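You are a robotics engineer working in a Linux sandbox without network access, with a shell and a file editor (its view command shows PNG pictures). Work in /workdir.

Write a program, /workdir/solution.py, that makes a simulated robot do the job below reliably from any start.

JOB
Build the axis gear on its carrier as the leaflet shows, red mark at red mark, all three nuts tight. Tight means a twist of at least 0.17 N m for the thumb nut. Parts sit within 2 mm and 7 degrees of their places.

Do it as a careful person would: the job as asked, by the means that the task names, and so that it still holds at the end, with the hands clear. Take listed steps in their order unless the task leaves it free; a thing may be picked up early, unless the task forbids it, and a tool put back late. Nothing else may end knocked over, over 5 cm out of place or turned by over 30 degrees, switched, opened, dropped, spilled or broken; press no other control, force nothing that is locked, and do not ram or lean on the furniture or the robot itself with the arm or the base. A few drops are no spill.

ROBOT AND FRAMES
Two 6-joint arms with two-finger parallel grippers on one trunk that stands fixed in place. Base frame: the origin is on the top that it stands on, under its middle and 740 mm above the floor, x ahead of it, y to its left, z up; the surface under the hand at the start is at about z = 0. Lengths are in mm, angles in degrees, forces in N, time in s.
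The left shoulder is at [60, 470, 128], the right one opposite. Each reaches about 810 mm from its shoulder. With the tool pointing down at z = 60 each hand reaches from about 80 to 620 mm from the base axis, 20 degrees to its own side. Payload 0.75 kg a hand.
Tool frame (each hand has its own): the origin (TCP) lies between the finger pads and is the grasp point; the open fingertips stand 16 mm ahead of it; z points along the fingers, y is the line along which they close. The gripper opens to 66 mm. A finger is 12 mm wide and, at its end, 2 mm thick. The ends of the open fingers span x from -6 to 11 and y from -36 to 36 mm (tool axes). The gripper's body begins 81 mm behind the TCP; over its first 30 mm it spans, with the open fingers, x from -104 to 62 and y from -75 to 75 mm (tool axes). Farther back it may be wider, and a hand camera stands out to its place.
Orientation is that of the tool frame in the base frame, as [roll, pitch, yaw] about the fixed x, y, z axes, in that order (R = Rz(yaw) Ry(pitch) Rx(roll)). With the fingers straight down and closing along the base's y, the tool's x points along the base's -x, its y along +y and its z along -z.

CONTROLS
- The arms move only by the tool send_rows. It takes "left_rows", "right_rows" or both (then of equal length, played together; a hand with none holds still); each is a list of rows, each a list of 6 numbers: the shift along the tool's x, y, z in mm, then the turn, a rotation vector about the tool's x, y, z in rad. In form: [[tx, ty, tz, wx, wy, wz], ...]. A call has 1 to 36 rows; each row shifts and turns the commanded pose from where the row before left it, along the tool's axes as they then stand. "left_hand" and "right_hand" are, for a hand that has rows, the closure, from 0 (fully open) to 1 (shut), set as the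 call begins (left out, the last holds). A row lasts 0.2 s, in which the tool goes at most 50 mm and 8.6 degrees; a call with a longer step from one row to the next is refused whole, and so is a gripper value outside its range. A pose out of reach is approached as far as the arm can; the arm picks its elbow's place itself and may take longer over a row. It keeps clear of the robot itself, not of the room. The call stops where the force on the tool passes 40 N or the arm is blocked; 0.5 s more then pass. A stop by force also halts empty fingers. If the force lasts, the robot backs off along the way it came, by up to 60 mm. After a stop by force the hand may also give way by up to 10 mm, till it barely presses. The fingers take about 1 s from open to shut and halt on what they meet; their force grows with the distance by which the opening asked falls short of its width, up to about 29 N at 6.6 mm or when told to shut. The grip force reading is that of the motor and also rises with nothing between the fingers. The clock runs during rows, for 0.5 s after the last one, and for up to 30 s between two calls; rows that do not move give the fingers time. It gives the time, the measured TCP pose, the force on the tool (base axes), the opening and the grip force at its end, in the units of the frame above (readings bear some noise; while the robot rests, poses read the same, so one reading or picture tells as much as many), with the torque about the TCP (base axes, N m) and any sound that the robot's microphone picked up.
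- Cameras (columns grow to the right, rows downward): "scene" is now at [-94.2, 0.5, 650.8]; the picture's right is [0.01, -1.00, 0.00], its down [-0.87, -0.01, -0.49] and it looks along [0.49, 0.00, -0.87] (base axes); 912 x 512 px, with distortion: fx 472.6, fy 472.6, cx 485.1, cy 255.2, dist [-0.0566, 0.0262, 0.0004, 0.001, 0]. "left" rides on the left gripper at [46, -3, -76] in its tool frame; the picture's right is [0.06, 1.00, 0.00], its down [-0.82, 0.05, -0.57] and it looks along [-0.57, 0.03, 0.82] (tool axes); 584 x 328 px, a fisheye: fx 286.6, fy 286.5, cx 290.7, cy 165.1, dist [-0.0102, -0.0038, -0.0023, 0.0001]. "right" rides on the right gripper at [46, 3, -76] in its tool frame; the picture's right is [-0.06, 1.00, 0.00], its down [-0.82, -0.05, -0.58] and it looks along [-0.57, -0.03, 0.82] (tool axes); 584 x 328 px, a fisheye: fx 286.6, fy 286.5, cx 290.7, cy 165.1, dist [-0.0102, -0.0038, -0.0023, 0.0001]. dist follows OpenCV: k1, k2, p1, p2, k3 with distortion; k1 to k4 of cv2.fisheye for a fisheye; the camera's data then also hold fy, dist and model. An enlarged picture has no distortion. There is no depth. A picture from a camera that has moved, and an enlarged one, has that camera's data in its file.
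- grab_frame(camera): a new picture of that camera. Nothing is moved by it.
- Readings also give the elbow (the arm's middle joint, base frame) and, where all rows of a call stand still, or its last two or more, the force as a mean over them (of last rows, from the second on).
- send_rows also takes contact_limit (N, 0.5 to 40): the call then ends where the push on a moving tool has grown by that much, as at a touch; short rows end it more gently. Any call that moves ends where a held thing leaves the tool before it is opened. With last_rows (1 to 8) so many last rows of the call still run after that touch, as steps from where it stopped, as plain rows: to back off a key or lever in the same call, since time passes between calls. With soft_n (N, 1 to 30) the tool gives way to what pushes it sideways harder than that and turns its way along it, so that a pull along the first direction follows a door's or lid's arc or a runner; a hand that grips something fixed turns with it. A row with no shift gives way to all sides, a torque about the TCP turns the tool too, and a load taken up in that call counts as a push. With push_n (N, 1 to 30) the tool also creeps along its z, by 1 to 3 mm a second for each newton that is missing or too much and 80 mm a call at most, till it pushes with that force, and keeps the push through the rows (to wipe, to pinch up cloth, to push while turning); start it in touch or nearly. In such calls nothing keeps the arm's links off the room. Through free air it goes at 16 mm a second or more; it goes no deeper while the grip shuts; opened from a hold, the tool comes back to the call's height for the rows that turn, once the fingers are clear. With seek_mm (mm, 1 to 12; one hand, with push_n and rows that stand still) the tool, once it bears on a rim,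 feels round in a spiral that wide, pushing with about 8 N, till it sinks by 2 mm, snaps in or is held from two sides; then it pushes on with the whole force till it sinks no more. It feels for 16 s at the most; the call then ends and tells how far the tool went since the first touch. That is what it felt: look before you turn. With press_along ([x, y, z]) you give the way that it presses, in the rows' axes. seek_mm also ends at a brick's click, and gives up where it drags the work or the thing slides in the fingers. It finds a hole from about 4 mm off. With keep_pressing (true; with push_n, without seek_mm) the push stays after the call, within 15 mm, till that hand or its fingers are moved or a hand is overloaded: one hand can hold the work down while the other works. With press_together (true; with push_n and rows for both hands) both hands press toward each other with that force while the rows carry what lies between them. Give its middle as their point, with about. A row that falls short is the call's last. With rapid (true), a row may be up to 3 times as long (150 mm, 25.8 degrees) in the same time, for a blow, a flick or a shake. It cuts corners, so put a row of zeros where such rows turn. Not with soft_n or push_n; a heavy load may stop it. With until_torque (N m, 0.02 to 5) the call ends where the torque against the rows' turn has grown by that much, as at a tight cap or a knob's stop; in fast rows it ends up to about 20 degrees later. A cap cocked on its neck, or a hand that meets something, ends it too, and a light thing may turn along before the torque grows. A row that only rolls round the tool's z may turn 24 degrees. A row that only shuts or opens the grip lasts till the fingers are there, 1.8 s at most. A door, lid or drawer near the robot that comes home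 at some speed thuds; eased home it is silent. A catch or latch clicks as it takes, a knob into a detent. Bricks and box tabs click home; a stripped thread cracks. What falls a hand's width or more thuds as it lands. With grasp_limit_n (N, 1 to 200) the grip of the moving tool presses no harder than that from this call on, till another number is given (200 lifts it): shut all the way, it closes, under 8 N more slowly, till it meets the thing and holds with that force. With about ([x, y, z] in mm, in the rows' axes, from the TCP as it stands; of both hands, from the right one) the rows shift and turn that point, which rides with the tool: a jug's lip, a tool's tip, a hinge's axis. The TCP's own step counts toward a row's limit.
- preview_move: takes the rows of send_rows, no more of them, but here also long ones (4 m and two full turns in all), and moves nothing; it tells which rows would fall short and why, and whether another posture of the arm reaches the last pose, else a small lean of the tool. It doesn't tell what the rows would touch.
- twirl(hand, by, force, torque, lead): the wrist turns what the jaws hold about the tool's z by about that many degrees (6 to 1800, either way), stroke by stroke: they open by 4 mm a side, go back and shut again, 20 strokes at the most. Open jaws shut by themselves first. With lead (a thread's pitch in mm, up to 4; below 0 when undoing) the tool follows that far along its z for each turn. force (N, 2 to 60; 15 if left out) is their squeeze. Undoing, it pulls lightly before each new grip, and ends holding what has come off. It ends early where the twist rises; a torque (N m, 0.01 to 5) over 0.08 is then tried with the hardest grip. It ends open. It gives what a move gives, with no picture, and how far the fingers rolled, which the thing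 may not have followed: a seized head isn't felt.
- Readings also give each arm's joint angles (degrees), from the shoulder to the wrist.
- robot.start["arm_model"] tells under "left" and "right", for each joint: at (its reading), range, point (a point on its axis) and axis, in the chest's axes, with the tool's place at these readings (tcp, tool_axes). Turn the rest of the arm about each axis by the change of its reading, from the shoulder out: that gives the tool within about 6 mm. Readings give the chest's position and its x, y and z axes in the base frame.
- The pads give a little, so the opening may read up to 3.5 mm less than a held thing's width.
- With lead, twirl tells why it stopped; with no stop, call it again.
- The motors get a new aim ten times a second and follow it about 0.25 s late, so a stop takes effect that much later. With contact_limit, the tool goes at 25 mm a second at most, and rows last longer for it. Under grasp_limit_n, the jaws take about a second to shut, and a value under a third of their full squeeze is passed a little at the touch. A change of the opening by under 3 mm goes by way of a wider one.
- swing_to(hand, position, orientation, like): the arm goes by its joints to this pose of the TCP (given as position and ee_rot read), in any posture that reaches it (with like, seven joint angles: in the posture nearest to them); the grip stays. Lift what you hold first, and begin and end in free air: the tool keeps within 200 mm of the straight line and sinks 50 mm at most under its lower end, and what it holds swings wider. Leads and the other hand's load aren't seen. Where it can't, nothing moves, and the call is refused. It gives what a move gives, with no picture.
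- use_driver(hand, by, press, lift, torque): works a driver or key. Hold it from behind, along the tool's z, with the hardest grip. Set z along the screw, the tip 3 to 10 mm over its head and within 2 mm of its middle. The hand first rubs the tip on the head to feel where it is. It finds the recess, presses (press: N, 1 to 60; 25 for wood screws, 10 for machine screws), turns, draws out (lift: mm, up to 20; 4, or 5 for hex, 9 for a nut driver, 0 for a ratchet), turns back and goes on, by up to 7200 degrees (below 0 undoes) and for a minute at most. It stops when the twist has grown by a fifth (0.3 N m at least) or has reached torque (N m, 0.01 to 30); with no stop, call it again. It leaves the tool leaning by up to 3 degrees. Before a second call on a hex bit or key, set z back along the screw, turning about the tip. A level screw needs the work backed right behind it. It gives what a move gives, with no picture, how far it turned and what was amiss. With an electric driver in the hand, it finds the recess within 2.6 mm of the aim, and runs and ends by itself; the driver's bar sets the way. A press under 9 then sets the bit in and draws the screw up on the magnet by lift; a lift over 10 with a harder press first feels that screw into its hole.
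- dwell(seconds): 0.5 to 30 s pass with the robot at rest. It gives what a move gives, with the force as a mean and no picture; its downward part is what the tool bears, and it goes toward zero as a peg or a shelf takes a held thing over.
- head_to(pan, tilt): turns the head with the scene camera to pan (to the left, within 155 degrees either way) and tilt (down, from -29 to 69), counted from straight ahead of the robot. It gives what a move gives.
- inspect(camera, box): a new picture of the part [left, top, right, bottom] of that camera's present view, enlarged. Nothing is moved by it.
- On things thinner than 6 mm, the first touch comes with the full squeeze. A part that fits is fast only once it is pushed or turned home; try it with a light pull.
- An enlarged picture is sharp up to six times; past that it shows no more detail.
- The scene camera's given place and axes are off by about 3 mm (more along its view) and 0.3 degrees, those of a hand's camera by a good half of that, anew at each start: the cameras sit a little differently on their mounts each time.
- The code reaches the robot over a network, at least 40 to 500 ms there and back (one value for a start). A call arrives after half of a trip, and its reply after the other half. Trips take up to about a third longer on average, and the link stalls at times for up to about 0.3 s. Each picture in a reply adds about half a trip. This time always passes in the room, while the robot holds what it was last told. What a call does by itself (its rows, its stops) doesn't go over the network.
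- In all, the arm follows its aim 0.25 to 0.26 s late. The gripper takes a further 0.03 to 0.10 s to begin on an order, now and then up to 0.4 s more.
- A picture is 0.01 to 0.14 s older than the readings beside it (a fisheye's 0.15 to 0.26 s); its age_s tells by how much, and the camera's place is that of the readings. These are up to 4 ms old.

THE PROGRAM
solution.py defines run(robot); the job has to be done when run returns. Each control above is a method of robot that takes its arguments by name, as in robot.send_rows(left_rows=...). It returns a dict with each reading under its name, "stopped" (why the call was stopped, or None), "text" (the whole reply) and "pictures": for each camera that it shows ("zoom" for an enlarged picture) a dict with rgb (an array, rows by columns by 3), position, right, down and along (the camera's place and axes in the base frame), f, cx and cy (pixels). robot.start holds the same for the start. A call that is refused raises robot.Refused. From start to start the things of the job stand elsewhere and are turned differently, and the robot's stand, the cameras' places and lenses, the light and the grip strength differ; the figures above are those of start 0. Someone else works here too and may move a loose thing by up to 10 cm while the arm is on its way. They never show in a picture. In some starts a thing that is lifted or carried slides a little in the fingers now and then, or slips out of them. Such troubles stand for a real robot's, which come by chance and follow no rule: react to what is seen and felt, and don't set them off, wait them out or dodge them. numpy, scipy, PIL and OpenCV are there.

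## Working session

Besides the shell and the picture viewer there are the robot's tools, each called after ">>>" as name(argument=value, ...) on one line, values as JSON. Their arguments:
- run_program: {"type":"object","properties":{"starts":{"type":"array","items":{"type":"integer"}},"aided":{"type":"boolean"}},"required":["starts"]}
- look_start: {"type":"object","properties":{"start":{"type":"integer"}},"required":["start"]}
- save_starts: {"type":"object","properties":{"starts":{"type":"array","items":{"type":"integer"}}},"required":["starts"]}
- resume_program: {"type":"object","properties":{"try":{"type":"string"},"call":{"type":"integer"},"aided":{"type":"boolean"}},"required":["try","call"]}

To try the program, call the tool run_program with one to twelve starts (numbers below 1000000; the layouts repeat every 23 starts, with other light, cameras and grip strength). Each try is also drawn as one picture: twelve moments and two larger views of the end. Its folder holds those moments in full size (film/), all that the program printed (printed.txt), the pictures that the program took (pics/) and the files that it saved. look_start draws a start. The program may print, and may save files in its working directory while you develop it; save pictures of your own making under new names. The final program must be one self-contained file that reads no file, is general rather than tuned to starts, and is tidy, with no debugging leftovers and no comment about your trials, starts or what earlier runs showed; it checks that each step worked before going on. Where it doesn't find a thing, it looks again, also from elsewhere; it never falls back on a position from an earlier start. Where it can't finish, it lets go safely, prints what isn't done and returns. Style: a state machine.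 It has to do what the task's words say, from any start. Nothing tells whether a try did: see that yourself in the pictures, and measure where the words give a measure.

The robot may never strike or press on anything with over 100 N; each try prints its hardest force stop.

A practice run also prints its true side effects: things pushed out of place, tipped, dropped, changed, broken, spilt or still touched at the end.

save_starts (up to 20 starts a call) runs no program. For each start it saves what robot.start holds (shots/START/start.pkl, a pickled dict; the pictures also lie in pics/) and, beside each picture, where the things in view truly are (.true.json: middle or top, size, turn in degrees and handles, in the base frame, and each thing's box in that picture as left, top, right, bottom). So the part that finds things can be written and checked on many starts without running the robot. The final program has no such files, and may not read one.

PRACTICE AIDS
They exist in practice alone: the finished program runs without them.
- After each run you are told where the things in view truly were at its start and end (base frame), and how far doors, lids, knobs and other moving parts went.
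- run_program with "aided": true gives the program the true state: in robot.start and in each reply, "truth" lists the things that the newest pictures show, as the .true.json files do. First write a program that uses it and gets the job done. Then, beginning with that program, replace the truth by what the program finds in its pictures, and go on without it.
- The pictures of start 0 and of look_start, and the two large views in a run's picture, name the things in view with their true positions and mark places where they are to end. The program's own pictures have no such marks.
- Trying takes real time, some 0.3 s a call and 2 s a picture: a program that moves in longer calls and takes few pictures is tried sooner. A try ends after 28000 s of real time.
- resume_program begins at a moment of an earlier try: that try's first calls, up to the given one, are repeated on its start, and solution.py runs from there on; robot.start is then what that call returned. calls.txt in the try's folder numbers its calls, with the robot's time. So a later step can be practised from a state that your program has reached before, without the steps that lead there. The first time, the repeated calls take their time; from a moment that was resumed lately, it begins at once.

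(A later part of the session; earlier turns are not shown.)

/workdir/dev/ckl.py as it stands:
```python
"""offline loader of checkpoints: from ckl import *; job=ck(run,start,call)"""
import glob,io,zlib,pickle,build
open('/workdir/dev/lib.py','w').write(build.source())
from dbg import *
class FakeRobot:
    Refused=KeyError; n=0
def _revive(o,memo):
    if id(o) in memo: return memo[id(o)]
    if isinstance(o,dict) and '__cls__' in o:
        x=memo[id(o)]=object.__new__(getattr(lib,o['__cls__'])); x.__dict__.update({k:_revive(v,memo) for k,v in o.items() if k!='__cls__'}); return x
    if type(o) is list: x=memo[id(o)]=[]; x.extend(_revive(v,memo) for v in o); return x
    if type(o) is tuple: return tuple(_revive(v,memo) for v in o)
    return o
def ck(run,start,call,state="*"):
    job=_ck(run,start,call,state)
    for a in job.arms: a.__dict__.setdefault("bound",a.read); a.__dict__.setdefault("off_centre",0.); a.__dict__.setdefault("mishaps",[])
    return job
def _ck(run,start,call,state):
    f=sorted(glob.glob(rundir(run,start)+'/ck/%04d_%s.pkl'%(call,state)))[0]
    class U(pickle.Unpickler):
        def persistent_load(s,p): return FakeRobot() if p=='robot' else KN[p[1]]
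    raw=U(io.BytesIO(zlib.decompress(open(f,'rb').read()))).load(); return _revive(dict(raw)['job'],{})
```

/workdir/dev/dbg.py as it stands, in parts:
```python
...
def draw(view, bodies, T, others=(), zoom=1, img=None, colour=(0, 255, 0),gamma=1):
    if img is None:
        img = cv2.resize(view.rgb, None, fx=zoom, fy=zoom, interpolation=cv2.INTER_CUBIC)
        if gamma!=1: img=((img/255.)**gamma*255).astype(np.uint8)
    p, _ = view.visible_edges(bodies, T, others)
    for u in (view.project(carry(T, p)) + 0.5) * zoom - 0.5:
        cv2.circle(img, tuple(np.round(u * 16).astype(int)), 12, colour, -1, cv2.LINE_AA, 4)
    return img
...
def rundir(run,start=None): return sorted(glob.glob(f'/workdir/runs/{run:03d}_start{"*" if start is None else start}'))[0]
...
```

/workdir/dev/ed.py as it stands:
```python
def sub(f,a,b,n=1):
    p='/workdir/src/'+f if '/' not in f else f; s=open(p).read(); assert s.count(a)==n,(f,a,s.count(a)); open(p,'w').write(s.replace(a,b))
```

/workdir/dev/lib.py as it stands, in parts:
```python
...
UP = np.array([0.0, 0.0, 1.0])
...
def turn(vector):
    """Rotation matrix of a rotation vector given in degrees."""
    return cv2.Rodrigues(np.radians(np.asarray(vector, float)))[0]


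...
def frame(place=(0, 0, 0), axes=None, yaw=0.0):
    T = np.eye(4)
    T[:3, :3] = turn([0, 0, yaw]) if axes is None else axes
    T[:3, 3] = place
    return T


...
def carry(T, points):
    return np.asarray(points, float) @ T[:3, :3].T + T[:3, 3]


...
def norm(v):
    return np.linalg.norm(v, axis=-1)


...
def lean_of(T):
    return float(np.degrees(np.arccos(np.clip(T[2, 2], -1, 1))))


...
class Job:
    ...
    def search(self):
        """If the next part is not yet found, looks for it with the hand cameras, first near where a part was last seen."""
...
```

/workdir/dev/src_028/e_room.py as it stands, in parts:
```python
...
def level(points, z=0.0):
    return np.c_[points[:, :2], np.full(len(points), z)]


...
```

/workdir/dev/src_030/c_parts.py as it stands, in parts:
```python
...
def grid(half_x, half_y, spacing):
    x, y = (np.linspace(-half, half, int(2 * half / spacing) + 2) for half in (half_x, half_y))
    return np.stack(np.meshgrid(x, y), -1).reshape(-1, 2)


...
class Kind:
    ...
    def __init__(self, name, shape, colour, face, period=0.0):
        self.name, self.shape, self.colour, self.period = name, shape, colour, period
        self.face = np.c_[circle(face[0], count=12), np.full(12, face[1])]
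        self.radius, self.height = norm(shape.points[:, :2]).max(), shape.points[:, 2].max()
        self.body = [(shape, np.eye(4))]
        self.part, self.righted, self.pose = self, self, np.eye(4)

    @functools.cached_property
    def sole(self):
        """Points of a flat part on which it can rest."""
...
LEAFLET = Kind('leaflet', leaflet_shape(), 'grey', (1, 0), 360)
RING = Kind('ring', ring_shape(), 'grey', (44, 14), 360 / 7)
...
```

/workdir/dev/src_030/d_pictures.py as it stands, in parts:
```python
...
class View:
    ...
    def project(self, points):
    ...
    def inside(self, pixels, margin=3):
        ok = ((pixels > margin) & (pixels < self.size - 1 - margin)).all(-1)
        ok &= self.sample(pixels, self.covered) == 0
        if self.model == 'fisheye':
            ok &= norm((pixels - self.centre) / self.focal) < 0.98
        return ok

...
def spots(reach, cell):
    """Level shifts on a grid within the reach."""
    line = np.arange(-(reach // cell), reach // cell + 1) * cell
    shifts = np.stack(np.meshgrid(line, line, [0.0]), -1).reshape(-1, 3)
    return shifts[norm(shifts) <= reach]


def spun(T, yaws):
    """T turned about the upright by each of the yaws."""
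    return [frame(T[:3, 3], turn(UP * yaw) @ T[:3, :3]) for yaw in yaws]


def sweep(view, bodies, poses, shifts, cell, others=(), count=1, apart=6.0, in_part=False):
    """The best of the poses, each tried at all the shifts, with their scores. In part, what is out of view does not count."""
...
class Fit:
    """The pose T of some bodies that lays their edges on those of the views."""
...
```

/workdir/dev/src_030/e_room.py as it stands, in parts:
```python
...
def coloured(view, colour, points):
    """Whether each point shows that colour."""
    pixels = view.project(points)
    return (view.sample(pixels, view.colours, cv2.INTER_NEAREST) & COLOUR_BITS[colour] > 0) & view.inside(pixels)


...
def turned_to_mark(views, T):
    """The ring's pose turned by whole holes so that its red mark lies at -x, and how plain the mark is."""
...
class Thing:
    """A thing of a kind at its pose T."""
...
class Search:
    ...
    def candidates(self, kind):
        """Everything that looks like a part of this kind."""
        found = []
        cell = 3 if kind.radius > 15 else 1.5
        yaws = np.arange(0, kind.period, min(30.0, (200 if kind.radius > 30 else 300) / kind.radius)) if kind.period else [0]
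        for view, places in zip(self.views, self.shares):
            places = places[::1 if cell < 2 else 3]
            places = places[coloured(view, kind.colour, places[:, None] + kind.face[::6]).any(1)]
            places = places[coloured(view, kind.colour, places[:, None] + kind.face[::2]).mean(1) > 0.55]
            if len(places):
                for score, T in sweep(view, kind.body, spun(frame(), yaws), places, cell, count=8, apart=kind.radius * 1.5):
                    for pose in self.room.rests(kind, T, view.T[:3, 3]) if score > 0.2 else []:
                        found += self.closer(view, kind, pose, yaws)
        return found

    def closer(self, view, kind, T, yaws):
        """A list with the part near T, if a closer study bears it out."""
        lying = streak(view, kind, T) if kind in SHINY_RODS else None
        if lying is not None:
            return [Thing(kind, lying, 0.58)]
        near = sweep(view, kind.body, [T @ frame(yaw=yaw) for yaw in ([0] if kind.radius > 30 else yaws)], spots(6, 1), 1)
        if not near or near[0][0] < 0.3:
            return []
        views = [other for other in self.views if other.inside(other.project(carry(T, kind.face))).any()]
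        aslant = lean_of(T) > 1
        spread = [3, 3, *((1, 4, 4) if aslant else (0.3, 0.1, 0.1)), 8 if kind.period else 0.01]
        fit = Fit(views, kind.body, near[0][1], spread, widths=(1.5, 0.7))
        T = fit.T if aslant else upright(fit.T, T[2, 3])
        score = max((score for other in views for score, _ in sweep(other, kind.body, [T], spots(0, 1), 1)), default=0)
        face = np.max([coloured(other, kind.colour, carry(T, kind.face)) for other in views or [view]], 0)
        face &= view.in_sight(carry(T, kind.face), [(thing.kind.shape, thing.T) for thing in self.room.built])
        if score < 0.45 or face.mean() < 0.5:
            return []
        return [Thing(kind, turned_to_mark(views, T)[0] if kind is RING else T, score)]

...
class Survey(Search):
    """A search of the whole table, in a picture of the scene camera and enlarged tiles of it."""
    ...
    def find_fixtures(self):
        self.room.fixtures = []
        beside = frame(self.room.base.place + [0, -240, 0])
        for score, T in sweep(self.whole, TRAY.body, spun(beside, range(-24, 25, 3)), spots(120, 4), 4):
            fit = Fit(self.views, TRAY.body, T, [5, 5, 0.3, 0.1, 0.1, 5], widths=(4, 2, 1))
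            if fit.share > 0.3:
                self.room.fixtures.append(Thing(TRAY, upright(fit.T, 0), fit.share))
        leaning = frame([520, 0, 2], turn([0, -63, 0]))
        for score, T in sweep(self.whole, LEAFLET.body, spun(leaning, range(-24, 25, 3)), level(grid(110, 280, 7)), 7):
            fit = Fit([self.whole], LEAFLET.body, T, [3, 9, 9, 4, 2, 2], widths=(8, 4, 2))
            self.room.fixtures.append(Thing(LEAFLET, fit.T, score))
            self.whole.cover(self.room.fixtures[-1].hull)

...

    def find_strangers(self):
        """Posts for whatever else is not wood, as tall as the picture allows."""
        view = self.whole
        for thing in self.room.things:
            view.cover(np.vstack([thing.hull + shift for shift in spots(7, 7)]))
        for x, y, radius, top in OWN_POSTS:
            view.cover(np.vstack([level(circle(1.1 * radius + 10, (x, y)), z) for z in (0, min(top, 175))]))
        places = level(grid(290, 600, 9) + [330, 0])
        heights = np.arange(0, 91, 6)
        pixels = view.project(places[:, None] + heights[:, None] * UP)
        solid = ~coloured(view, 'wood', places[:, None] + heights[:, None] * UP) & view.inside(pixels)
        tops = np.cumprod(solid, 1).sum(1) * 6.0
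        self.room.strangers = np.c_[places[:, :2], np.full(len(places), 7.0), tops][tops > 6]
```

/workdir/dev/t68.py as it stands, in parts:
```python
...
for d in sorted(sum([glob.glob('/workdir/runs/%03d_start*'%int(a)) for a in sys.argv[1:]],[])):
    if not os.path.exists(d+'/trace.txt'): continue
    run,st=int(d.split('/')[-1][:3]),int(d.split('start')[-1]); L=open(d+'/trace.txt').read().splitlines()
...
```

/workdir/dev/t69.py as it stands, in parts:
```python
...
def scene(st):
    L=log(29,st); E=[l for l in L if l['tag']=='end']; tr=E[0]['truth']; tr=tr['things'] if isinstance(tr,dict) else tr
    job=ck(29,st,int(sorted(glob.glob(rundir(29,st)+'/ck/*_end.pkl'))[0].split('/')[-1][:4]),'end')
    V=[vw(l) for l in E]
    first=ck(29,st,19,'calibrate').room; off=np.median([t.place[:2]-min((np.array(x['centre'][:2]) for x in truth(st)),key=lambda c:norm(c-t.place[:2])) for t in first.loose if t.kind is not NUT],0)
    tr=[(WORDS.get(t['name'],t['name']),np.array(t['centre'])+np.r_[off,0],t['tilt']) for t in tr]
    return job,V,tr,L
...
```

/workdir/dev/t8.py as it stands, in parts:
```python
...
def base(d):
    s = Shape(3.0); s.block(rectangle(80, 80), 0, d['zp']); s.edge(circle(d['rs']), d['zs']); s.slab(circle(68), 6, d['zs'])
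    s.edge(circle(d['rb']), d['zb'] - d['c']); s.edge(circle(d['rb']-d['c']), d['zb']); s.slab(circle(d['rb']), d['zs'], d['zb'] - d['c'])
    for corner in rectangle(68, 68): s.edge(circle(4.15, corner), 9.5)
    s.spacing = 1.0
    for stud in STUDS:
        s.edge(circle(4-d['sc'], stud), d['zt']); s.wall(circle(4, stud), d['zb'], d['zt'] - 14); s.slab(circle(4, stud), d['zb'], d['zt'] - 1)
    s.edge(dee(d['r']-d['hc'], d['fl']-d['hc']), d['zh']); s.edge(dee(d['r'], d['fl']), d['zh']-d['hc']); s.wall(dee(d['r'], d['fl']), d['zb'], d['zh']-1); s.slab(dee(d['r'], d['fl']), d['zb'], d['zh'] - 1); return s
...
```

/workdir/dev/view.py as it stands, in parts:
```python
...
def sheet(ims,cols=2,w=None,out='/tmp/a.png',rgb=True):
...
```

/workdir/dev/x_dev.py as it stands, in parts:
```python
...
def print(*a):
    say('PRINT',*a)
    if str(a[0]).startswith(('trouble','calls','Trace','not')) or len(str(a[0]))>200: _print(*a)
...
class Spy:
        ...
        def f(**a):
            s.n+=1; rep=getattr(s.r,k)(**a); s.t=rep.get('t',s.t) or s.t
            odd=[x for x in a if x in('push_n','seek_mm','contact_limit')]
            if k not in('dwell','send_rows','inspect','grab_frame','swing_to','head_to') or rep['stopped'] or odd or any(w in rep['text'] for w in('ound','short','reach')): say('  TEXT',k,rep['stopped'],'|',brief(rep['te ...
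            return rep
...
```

View /tmp/a.png

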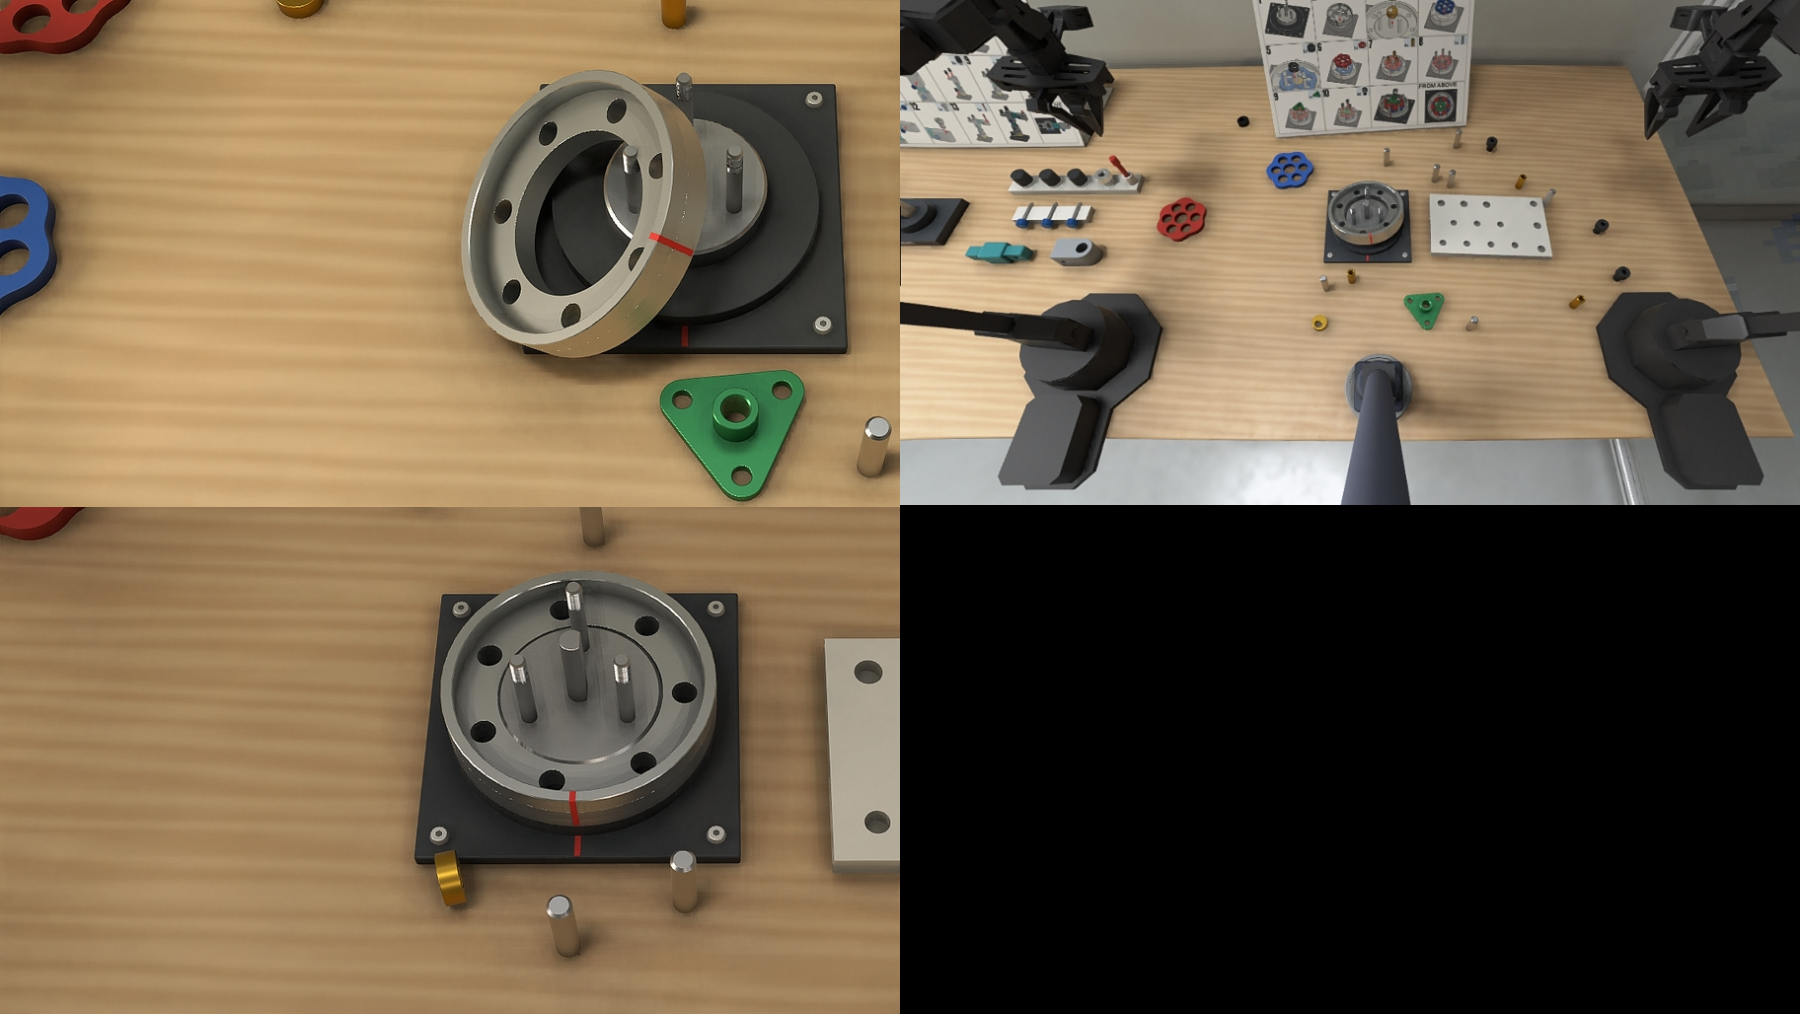

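```bash
cd /workdir/dev; grep -H "left the tool" ../runs/0{19,2?,30}_start*/trace.txt | grep PRINT | sed 's/.*runs\///; s/trace.txt//; s/PRINT trouble: the//; s/arm fell short: stopped//; s/(.*//' > /tmp/sl; python - <<'E'
import re,glob
for l in open('/tmp/sl'):
    d=l.split('/')[0]; call=int(re.search(r'\[(\d+)',l)[1]); L=open('/workdir/runs/%s/trace.txt'%d).read().splitlines()
    i=[k for k,x in enumerate(L) if x.startswith('[%d '%call) and 'PRINT' in x][0]
    st=[x for x in L[:i] if '== ' in x][-1]; g=[x for x in L[:i] if 'grip 0' in x][-1]; ap=[x for x in L[:i] if '== approach' in x][-1]
    print(l.strip(),'|',st.split('== ')[1],'|',g.split('->')[1],'|',ap.split('approach')[1][:70])
E
ls -d ../runs/0{19,2?,30}_start* | wc -l; grep -c . /dev/null; grep -h "== bring ring\|== set_down ring" ../runs/0{19,2?,30}_start*/trace.txt | wc -l
```

```text
019_start108/:[97 196]  left arm was stopped: stopped in row 9 | bring gold cam |  25.0 29.1 |  gold cam left lean 0 cost 2.1  gold cam [257.4  238.42   0.  ]
019_start108/:[158 341]  left arm was stopped: stopped in row 11 | bring blue disc |  30.7 28.8 |  blue disc left lean 0 cost 5.8  blue disc [294.92 420.28   0.  ]
019_start109/:[92 168]  left arm was stopped: stopped in row 9 | bring blue disc |  29.9 32.8 |  blue disc left lean 0 cost 5.7  blue disc [199.11 428.97   0.  ]
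020_start122/:[54 82]  left arm was stopped: stopped in row 9 | bring ring |  5.5 25.6 |  ring left lean 0 cost 1.6  ring [157.04 245.14   0.  ]
020_start122/:[96 155]  left arm was stopped: stopped in row 12 | bring gold cam |  25.0 25.4 |  gold cam left lean 0 cost 1.6  gold cam [420.42 449.99   0.  ]
020_start122/:[334 531]  left arm was stopped: stopped in row 11 | bring pin |  10.6 24.9 |  pin left lean -10 cost 2.0  pin [ 81.91 -19.5    0.  ]
021_start122/:[54 84]  left arm was stopped: stopped in row 9 | bring ring |  5.5 24.6 |  ring left lean 0 cost 1.6  ring [157.04 245.14   0.  ]
021_start122/:[339 543]  right arm was stopped: stopped in row 8 | bring pin |  10.8 25.2 |  pin right lean -10 cost 3.0  pin [  89.81 -273.28    0.  ]
021_start125/:[59 106]  left arm was stopped: stopped in row 14 | set_down ring |  5.5 21.7 |  ring left lean 0 cost 2.0  ring [334.63 181.71   0.  ]
021_start125/:[83 156]  left arm was stopped: stopped in row 10 | bring ring |  5.9 21.9 |  ring left lean 0 cost 2.1  ring [321.61 112.36   0.  ]
021_start125/:[124 245]  left arm was stopped: stopped in row 9 | insert ring |  5.4 21.9 |  ring left lean 0 cost 2.1  ring [324.62 129.85   0.  ]
021_start125/:[309 578]  right arm was stopped: stopped in row 9 | bring pin |  10.6 22.1 |  pin right lean 0 cost 1.6  pin [ 372.08 -202.95    0.  ]
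021_start125/:[419 784]  right arm was stopped: stopped in row 10 | bring pin |  10.9 22.0 |  pin right lean 0 cost 1.6  pin [ 120.   -155.29    0.  ]
021_start125/:[473 882]  right arm was stopped: stopped in row 11 | bring pin |  11.0 22.1 |  pin right lean 0 cost 1.3  pin [ 120.   -155.29    0.  ]
021_start135/:[56 97]  left arm was stopped: stopped in row 21 | bring ring |  5.8 24.1 |  ring left lean 0 cost 1.8  ring [257.24 206.08   0.  ]
021_start136/:[93 144]  left arm was stopped: stopped in row 8 | bring blue disc |  30.9 33.0 |  blue disc left lean -10 cost 6.8  blue disc [202.78 441.05   0.  ]
023_start115/:[85 136]  left arm was stopped: stopped in row 11 | approach ring left lean 0 cost 2.0  ring [349.7  153.78  -1.48] |  5.9 22.9 |  ring left lean 0 cost 2.0  ring [349.7  153.78  -1.48]
023_start120/:[71 126]  left arm was stopped: stopped in row 10 | approach ring left lean 0 cost 2.0  ring [208.54 230.65  -0.62] |  5.7 21.6 |  ring left lean 0 cost 2.0  ring [208.54 230.65  -0.62]
023_start120/:[114 213]  left arm was stopped: stopped in row 9 | approach ring left lean 0 cost 2.0  ring [261.27 309.17   0.  ] |  5.6 21.5 |  ring left lean 0 cost 2.0  ring [261.27 309.17   0.  ]
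023_start120/:[142 274]  left arm was stopped: stopped in row 15 | approach ring left lean 0 cost 2.0  ring [262.81 309.1    0.  ] |  5.6 21.4 |  ring left lean 0 cost 2.0  ring [262.81 309.1    0.  ]
023_start125/:[59 105]  left arm was stopped: stopped in row 12 | approach ring left lean 0 cost 2.0  ring [334.63 181.71   0.  ] |  5.4 22.1 |  ring left lean 0 cost 2.0  ring [334.63 181.71   0.  ]
023_start135/:[85 153]  left arm was stopped: stopped in row 19 | approach ring left lean 0 cost 1.8  ring [258.84 206.83  -0.91] |  5.5 23.4 |  ring left lean 0 cost 1.8  ring [258.84 206.83  -0.91]
025_start158/:[74 127]  left  in row 10 | bring gold cam |  25.0 32.7 |  gold cam left lean 0 cost 2.0  gold cam [113.37 102.49   0.  ]
025_start158/:[154 282]  left  in row 12 | bring red disc |  30.1 33.4 |  red disc left lean 0 cost 5.6  red disc [322.33 386.45   0.  ]
025_start159/:[92 148]  left  in row 8 | bring blue disc |  30.6 26.9 |  blue disc left lean -10 cost 6.9  blue disc [197.45 443.43   0.  ]
025_start159/:[253 429]  left  in row 11 | bring pin |  10.9 26.8 |  pin left lean 10 cost 3.0  pin [440.21  38.67   0.  ]
027_start166/:[56 102]  left  in row 17 | bring ring |  26.3 32.8 |  ring left lean 0 cost 8.6  ring [204.91 228.84   0.  ]
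027_start172/:[56 110]  left  in row 10 | bring ring |  26.7 32.5 |  ring left lean 0 cost 8.4  ring [263.49 174.83   0.  ]
027_start174/:[75 136]  right  in row 12 | set_down gold cam |  24.7 20.6 |  gold cam right lean 20 cost 16.0 relay [ 138.75 -232.94    0.  ] gold
028_start176/:[149 240]  left  in row 15 | bring red disc |  30.9 27.2 |  red disc left lean 0 cost 5.7  red disc [387.91 249.22   0.  ]
028_start176/:[193 309]  right  in row 10 | bring sleeve |  12.8 27.5 |  sleeve right lean 10 cost 3.0  sleeve [ 101.5  -223.72    0.  ]
028_start178/:[113 169]  left  in row 9 | bring blue disc |  30.5 25.0 |  blue disc left lean 0 cost 5.8  blue disc [208.11 426.57   0.  ]
028_start180/:[89 147]  left  in row 12 | bring blue disc |  31.4 33.7 |  blue disc left lean 0 cost 5.5  blue disc [152.94 100.89   0.  ]
028_start180/:[288 476]  right  in row 9 | bring pin |  10.4 33.1 |  pin right lean -30 cost 12.3  pin [ 177.62 -239.64    0.  ]
030_start182/:[139 213]  left  in row 8 | grasp blue disc |  31.5 32.7 |  blue disc left lean -10 cost 6.9  blue disc [198.9 439.6   0. ]
030_start186/:[95 163]  left  in row 10 | grasp gold cam |  24.6 33.3 |  gold cam left lean 0 cost 1.9  gold cam [115.18  50.96   0.  ]
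030_start186/:[264 454]  right  in row 10 | bring cover |  20.5 33.5 |  cover right lean 10 cost 3.4  cover [ 322.26 -119.09    9.56]
030_start187/:[56 80]  left  in row 20 | bring ring |  26.3 25.8 |  ring left lean 0 cost 8.6  ring [138.09 145.1    0.  ]
030_start189/:[98 154]  left  in row 11 | bring gold cam |  25.0 33.1 |  gold cam left lean 0 cost 2.0  gold cam [170.51  86.86   0.  ]
89
0
80
```

```bash
cd /workdir/dev; python t68.py 20 21 23 24 25 26 27 28 30 2>&1 | cut -c1-200; sed -n 50,60p ../runs/030_start187/calls.txt | cut -c1-400
```

```text
20 122 ring  row 9 whole 201 -> ring along -5 aside -11 base 205
20 122 gold cam  row 12 whole 416 -> gold cam along 34 aside -25 base 381
20 122 pin  row 11 whole 160 -> 
21 122 ring  row 9 whole 201 -> ring along -2 aside -10 base 203
21 122 sleeve  row None whole 200 -> 
21 122 pin  row 8 whole 335 -> pin along -1 aside -1 base 382
21 125 ring  row None whole 216 -> ring along 72 aside -5 base 145
21 125 ring relay row 14 whole 53 -> ring along 47 aside 54 base 145
21 125 ring  row 10 whole 146 -> ring along -17 aside 6 base 163
21 125 ring  row 9 whole 163 -> lying pin along 260 aside -19 base 99
21 125 pin  row 9 whole 140 -> lying pin along -20 aside -15 base 204
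21 125 pin  row 10 whole 192 -> pin along 4 aside -0 base 221
21 125 pin  row 11 whole 173 -> pin along -2 aside 3 base 227
21 130 thumb nut  row None whole 221 -> thumb nut along 20 aside 90 base 192 | lying thumb nut along -94 aside 30 base 289
21 135 ring  row 21 whole 191 -> 
21 136 blue disc  row 8 whole 437 -> blue disc along 17 aside 5 base 417
23 115 ring  row 11 whole 192 -> ring along 21 aside 0 base 172
23 120 ring  row 10 whole 233 -> ring along -1 aside 3 base 235
23 120 ring  row 9 whole 293 -> ring along 0 aside 1 base 292
23 120 ring  row 15 whole 292 -> 
23 125 ring  row 12 whole 216 -> 
23 135 ring  row 19 whole 192 -> 
25 158 gold cam  row 10 whole 212 -> gold cam along -3 aside 2 base 214
25 158 red disc  row 12 whole 360 -> red disc along -10 aside -28 base 374
25 159 blue disc  row 8 whole 437 -> blue disc along 22 aside 4 base 412
25 159 pin  row 11 whole 108 -> lying pin along 27 aside 10 base 117
27 166 ring  row 17 whole 233 -> gold cam along 122 aside -81 base 138 | ring along 54 aside -22 base 181
27 172 ring  row 10 whole 158 -> ring along -1 aside -0 base 159
27 174 gold cam relay row 12 whole 204 -> gold cam along -5 aside 6 base 104
28 176 red disc  row 15 whole 242 -> red disc along 101 aside -52 base 153
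28 176 sleeve  row 10 whole 336 -> lying sleeve along -10 aside 17 base 327
28 178 blue disc  row 9 whole 423 -> blue disc along 25 aside 29 base 396
28 180 blue disc  row 12 whole 158 -> blue disc along 17 aside -13 base 141
28 180 pin  row 9 whole 368 -> lying pin along -24 aside -0 base 356
30 182 blue disc  row 8 whole 438 -> blue disc along 7 aside 4 base 428
30 186 gold cam  row 10 whole 147 -> gold cam along 1 aside 16 base 147
30 186 cover  row 10 whole 199 -> cover along -4 aside 3 base 203
30 187 ring  row 20 whole 209 -> 
30 189 gold cam  row 11 whole 148 -> gold cam along -13 aside 8 base 160
50 65.8 s inspect
51 70.8 s send_rows
52 71.8 s dwell
53 71.9 s inspect
54 74.8 s send_rows
55 75.8 s send_rows
56 80.3 s send_rows
57 81.5 s send_rows
58 82.9 s send_rows
59 83.7 s swing_to
60 86.0 s send_rows
```

```bash
cd /workdir/dev; python - <<'E'
from ed import sub
sub('c_parts.py','''        self.part, self.righted, self.pose = self, self, np.eye(4)

''','''        self.part, self.righted, self.pose = self, self, np.eye(4)
        self.yaws = np.arange(0, period or 1, min(30.0, (200 if self.radius > 30 else 300) / self.radius))

''')
sub('e_room.py','''        yaws = np.arange(0, kind.period, min(30.0, (200 if kind.radius > 30 else 300) / kind.radius)) if kind.period else [0]
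''','')
sub('e_room.py','spun(frame(), yaws), places','spun(frame(), kind.yaws), places')
sub('e_room.py','self.closer(view, kind, pose, yaws)','self.closer(view, kind, pose)')
sub('e_room.py','def closer(self, view, kind, T, yaws):','def closer(self, view, kind, T):')
sub('e_room.py','''        near = sweep(view, kind.body, [T @ frame(yaw=yaw) for yaw in ([0] if kind.radius > 30 else yaws)], spots(6, 1), 1)
''','''        near = sweep(view, kind.body, spun(T, [0] if kind.radius > 30 else kind.yaws), spots(6, 1), 1)
''')
sub('d_pictures.py','''    """T turned about the upright by each of the yaws."""
    return [frame(T[:3, 3], turn(UP * yaw) @ T[:3, :3]) for yaw in yaws]''','''    """T turned about its own z by each of the yaws."""
    return [T @ frame(yaw=yaw) for yaw in yaws]''')
sub('e_room.py','''        leaning = frame([520, 0, 2], turn([0, -63, 0]))
        for score, T in sweep(self.whole, LEAFLET.body, spun(leaning, range(-24, 25, 3)), level(grid(110, 280, 7)), 7):''','''        leaning = [T @ frame(axes=turn([0, -63, 0])) for T in spun(frame([520, 0, 2]), range(-24, 25, 3))]
        for score, T in sweep(self.whole, LEAFLET.body, leaning, level(grid(110, 280, 7)), 7):''')
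sub('e_room.py','''    def find_strangers(self):''','''    def find_lodged(self, kind, last):
        """Adds a flat part that has fallen on other things, on the base or near its last place, if one is to be seen."""
        room, screens, fits = self.room, self.room.screens(self.room.base.place, 0), []
        places = np.vstack([spots(110, 5) + room.base.place, spots(80, 5) + last * [1, 1, 0]]) + UP * 35
        if kind is not RING:
            share = coloured(self.whole, kind.colour, places[:, None] + kind.face).mean(1)
            places = places[np.argsort(-share)[:40]]
        poses = [T for tilt in spots(50, 10) for T in spun(frame(axes=turn(tilt)), [0] if kind is RING else kind.yaws[::3])]
        for _, T in sweep(self.whole, kind.body, poses, places, 4, count=12, apart=8):
            views = [view for view in self.views if view.inside(view.project(carry(T, kind.face))).any()]
            for widths in ((5, 3, 1.5), (2, 1, 0.5)):
                fit = Fit(views, kind.body, T, [6, 6, 15, 10, 10, 10], screens, widths)
                T = max(spun(fit.T, kind.yaws), key=lambda pose: Fit(views, kind.body, pose, [0] * 6, screens, [1]).share)
            fits.append(fit)
        best = max(fits, key=lambda fit: fit.share)
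        print([(round(f.share, 2), f.T[:3, 3].round(), round(lean_of(f.T))) for f in sorted(fits, key=lambda f: -f.share)[:4]])
        if best.share > 0.4:
            room.loose.append(Thing(kind, turned_to_mark(self.views, best.T)[0] if kind is RING else best.T, best.share))

    def find_strangers(self):''')
E
grep -n "spun(" ../src/*.py | cut -c1-170
cat > t73.py <<'E'
from t69 import *
ims=[]
def resurvey(run,st,k=-1):
    L=log(run,st); ids=[l['i'] for l in L if l['tag']=='survey'][::13]; cks=sorted(glob.glob(rundir(run,st)+'/ck/*_survey.pkl'))
    job=ck(run,st,int(cks[k].split('/')[-1][:4]),'survey'); room=job.room; V=[vw(l) for l in L[ids[k]:ids[k]+13]]
    for v in V: v.covered[:]=0; v.T=room.camera_error@v.T
    return job,V
for run,st,kind in [eval(a) for a in sys.argv[1:]]:
    if run==29: job,V,tr,L=scene(st); print([x for x in tr if x[0]==kind.name])
    else: job,V=resurvey(run,st,1)
    room=job.room; room.__dict__.setdefault('mirages',[]); S=Survey(room,V[0],V[1:13]); room.loose=[]; t0=time.time()
    S.find_lodged(kind,job.plan.part.place); print(run,st,kind.name,'%.0fs'%(time.time()-t0),room.base.place)
    for t in room.loose:
        v=min(V[1:13],key=lambda v:norm(v.project(t.place)-v.size/2)); ims.append(draw(v,t.kind.body,t.T))
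if ims: sheet(ims,2,800)
E
python t73.py 30,187,RING 21,135,RING 29,3,RING 29,1,GOLD_CAM 29,2,GOLD_CAM 29,1,RED_DISC 29,2,COVER
```

```text
../src/d_pictures.py:120:def spun(T, yaws):
../src/e_room.py:189:                for score, T in sweep(view, kind.body, spun(frame(), kind.yaws), places, cell, count=8, apart=kind.radius * 1.5):
../src/e_room.py:199:        near = sweep(view, kind.body, spun(T, [0] if kind.radius > 30 else kind.yaws), spots(6, 1), 1)
../src/e_room.py:266:        found = sweep(self.whole, BASE.body, spun(frame([290, 0, 0]), range(-18, 19, 6)), spots(240, 4), 4, count=3, apart=30)
../src/e_room.py:280:        for score, T in sweep(self.whole, TRAY.body, spun(beside, range(-24, 25, 3)), spots(120, 4), 4):
../src/e_room.py:284:        leaning = [T @ frame(axes=turn([0, -63, 0])) for T in spun(frame([520, 0, 2]), range(-24, 25, 3))]
../src/e_room.py:310:        poses = [T for tilt in spots(50, 10) for T in spun(frame(axes=turn(tilt)), [0] if kind is RING else kind.yaws[::3])]
../src/e_room.py:315:                T = max(spun(fit.T, kind.yaws), key=lambda pose: Fit(views, kind.body, pose, [0] * 6, screens, [1]).share)
../src/h_job.py:168:        poses = spun(part.T, (0, -4, 4, -8, 8) if kind.period else [0])
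../src/h_job.py:233:        poses = spun(self.seen @ seat, (0, -3, 3, -6, 6, -10, 10) if kind.period else [0])
../src/h_job.py:281:                    for _, start in sweep(view, BASE.body, spun(base.T, range(-6, 7, 3)), spots(reach, 2.5), 2.5):
[(0.68, array([276.,  62.,  45.]), 39), (0.68, array([276.,  62.,  45.]), 39), (0.5, array([337.,  11.,  32.]), 53), (0.49, array([336.,  26.,  33.]), 53)]
30 187 ring 22s [307.07  19.93   0.  ]
[(0.61, array([307.,  22.,  32.]), 10), (0.28, array([343.,  90.,  36.]), 52), (0.25, array([299.,  22.,  37.]), 4), (0.21, array([306.,  17.,  23.]), 7)]
21 135 ring 24s [305.96  21.03   0.  ]
[('ring', array([199.03,  -9.78,  25.  ]), 8)]
[(0.73, array([335.,  22.,  36.]), 53), (0.72, array([331.,   6.,  40.]), 53), (0.71, array([333.,   6.,  39.]), 53), (0.37, array([212., -11.,  18.]), 44)]
29 3 ring 18s [308.72  15.29   0.  ]
[('gold cam', array([351.42,  38.52,  43.  ]), 59)]
[(0.78, array([358.,  36.,  35.]), 58), (0.6, array([355.,  50.,  37.]), 58), (0.52, array([354.,  21.,  39.]), 53), (0.45, array([349.,  26.,  36.]), 68)]
29 1 gold cam 9s [310.94  72.56   0.  ]
[('gold cam', array([265.36,  25.57,  43.  ]), 32)]
[(0.51, array([273.,  32.,  40.]), 62), (0.5, array([258.,  24.,  56.]), 33), (0.34, array([263.,  26.,  26.]), 27), (0.32, array([262.,  24.,  29.]), 27)]
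29 2 gold cam 4s [251.52  75.71   0.  ]
[('red disc', array([239.42, -28.48,  17.  ]), 5)]
[(0.18, array([251.,  18.,  39.]), 51), (0.17, array([230.,  -6.,  38.]), 50), (0.16, array([240.,  13.,  38.]), 51), (0.16, array([236.,   8.,  40.]), 47)]
29 1 red disc 9s [310.94  72.56   0.  ]
[('cover', array([299.36, -84.43,  24.  ]), 20)]
[(0.29, array([215., -24.,  16.]), 52), (0.25, array([245., -28.,  53.]), 27), (0.24, array([243., -28.,  55.]), 45), (0.24, array([246., -29.,  37.]), 2)]
29 2 cover 12s [251.52  75.71   0.  ]
```

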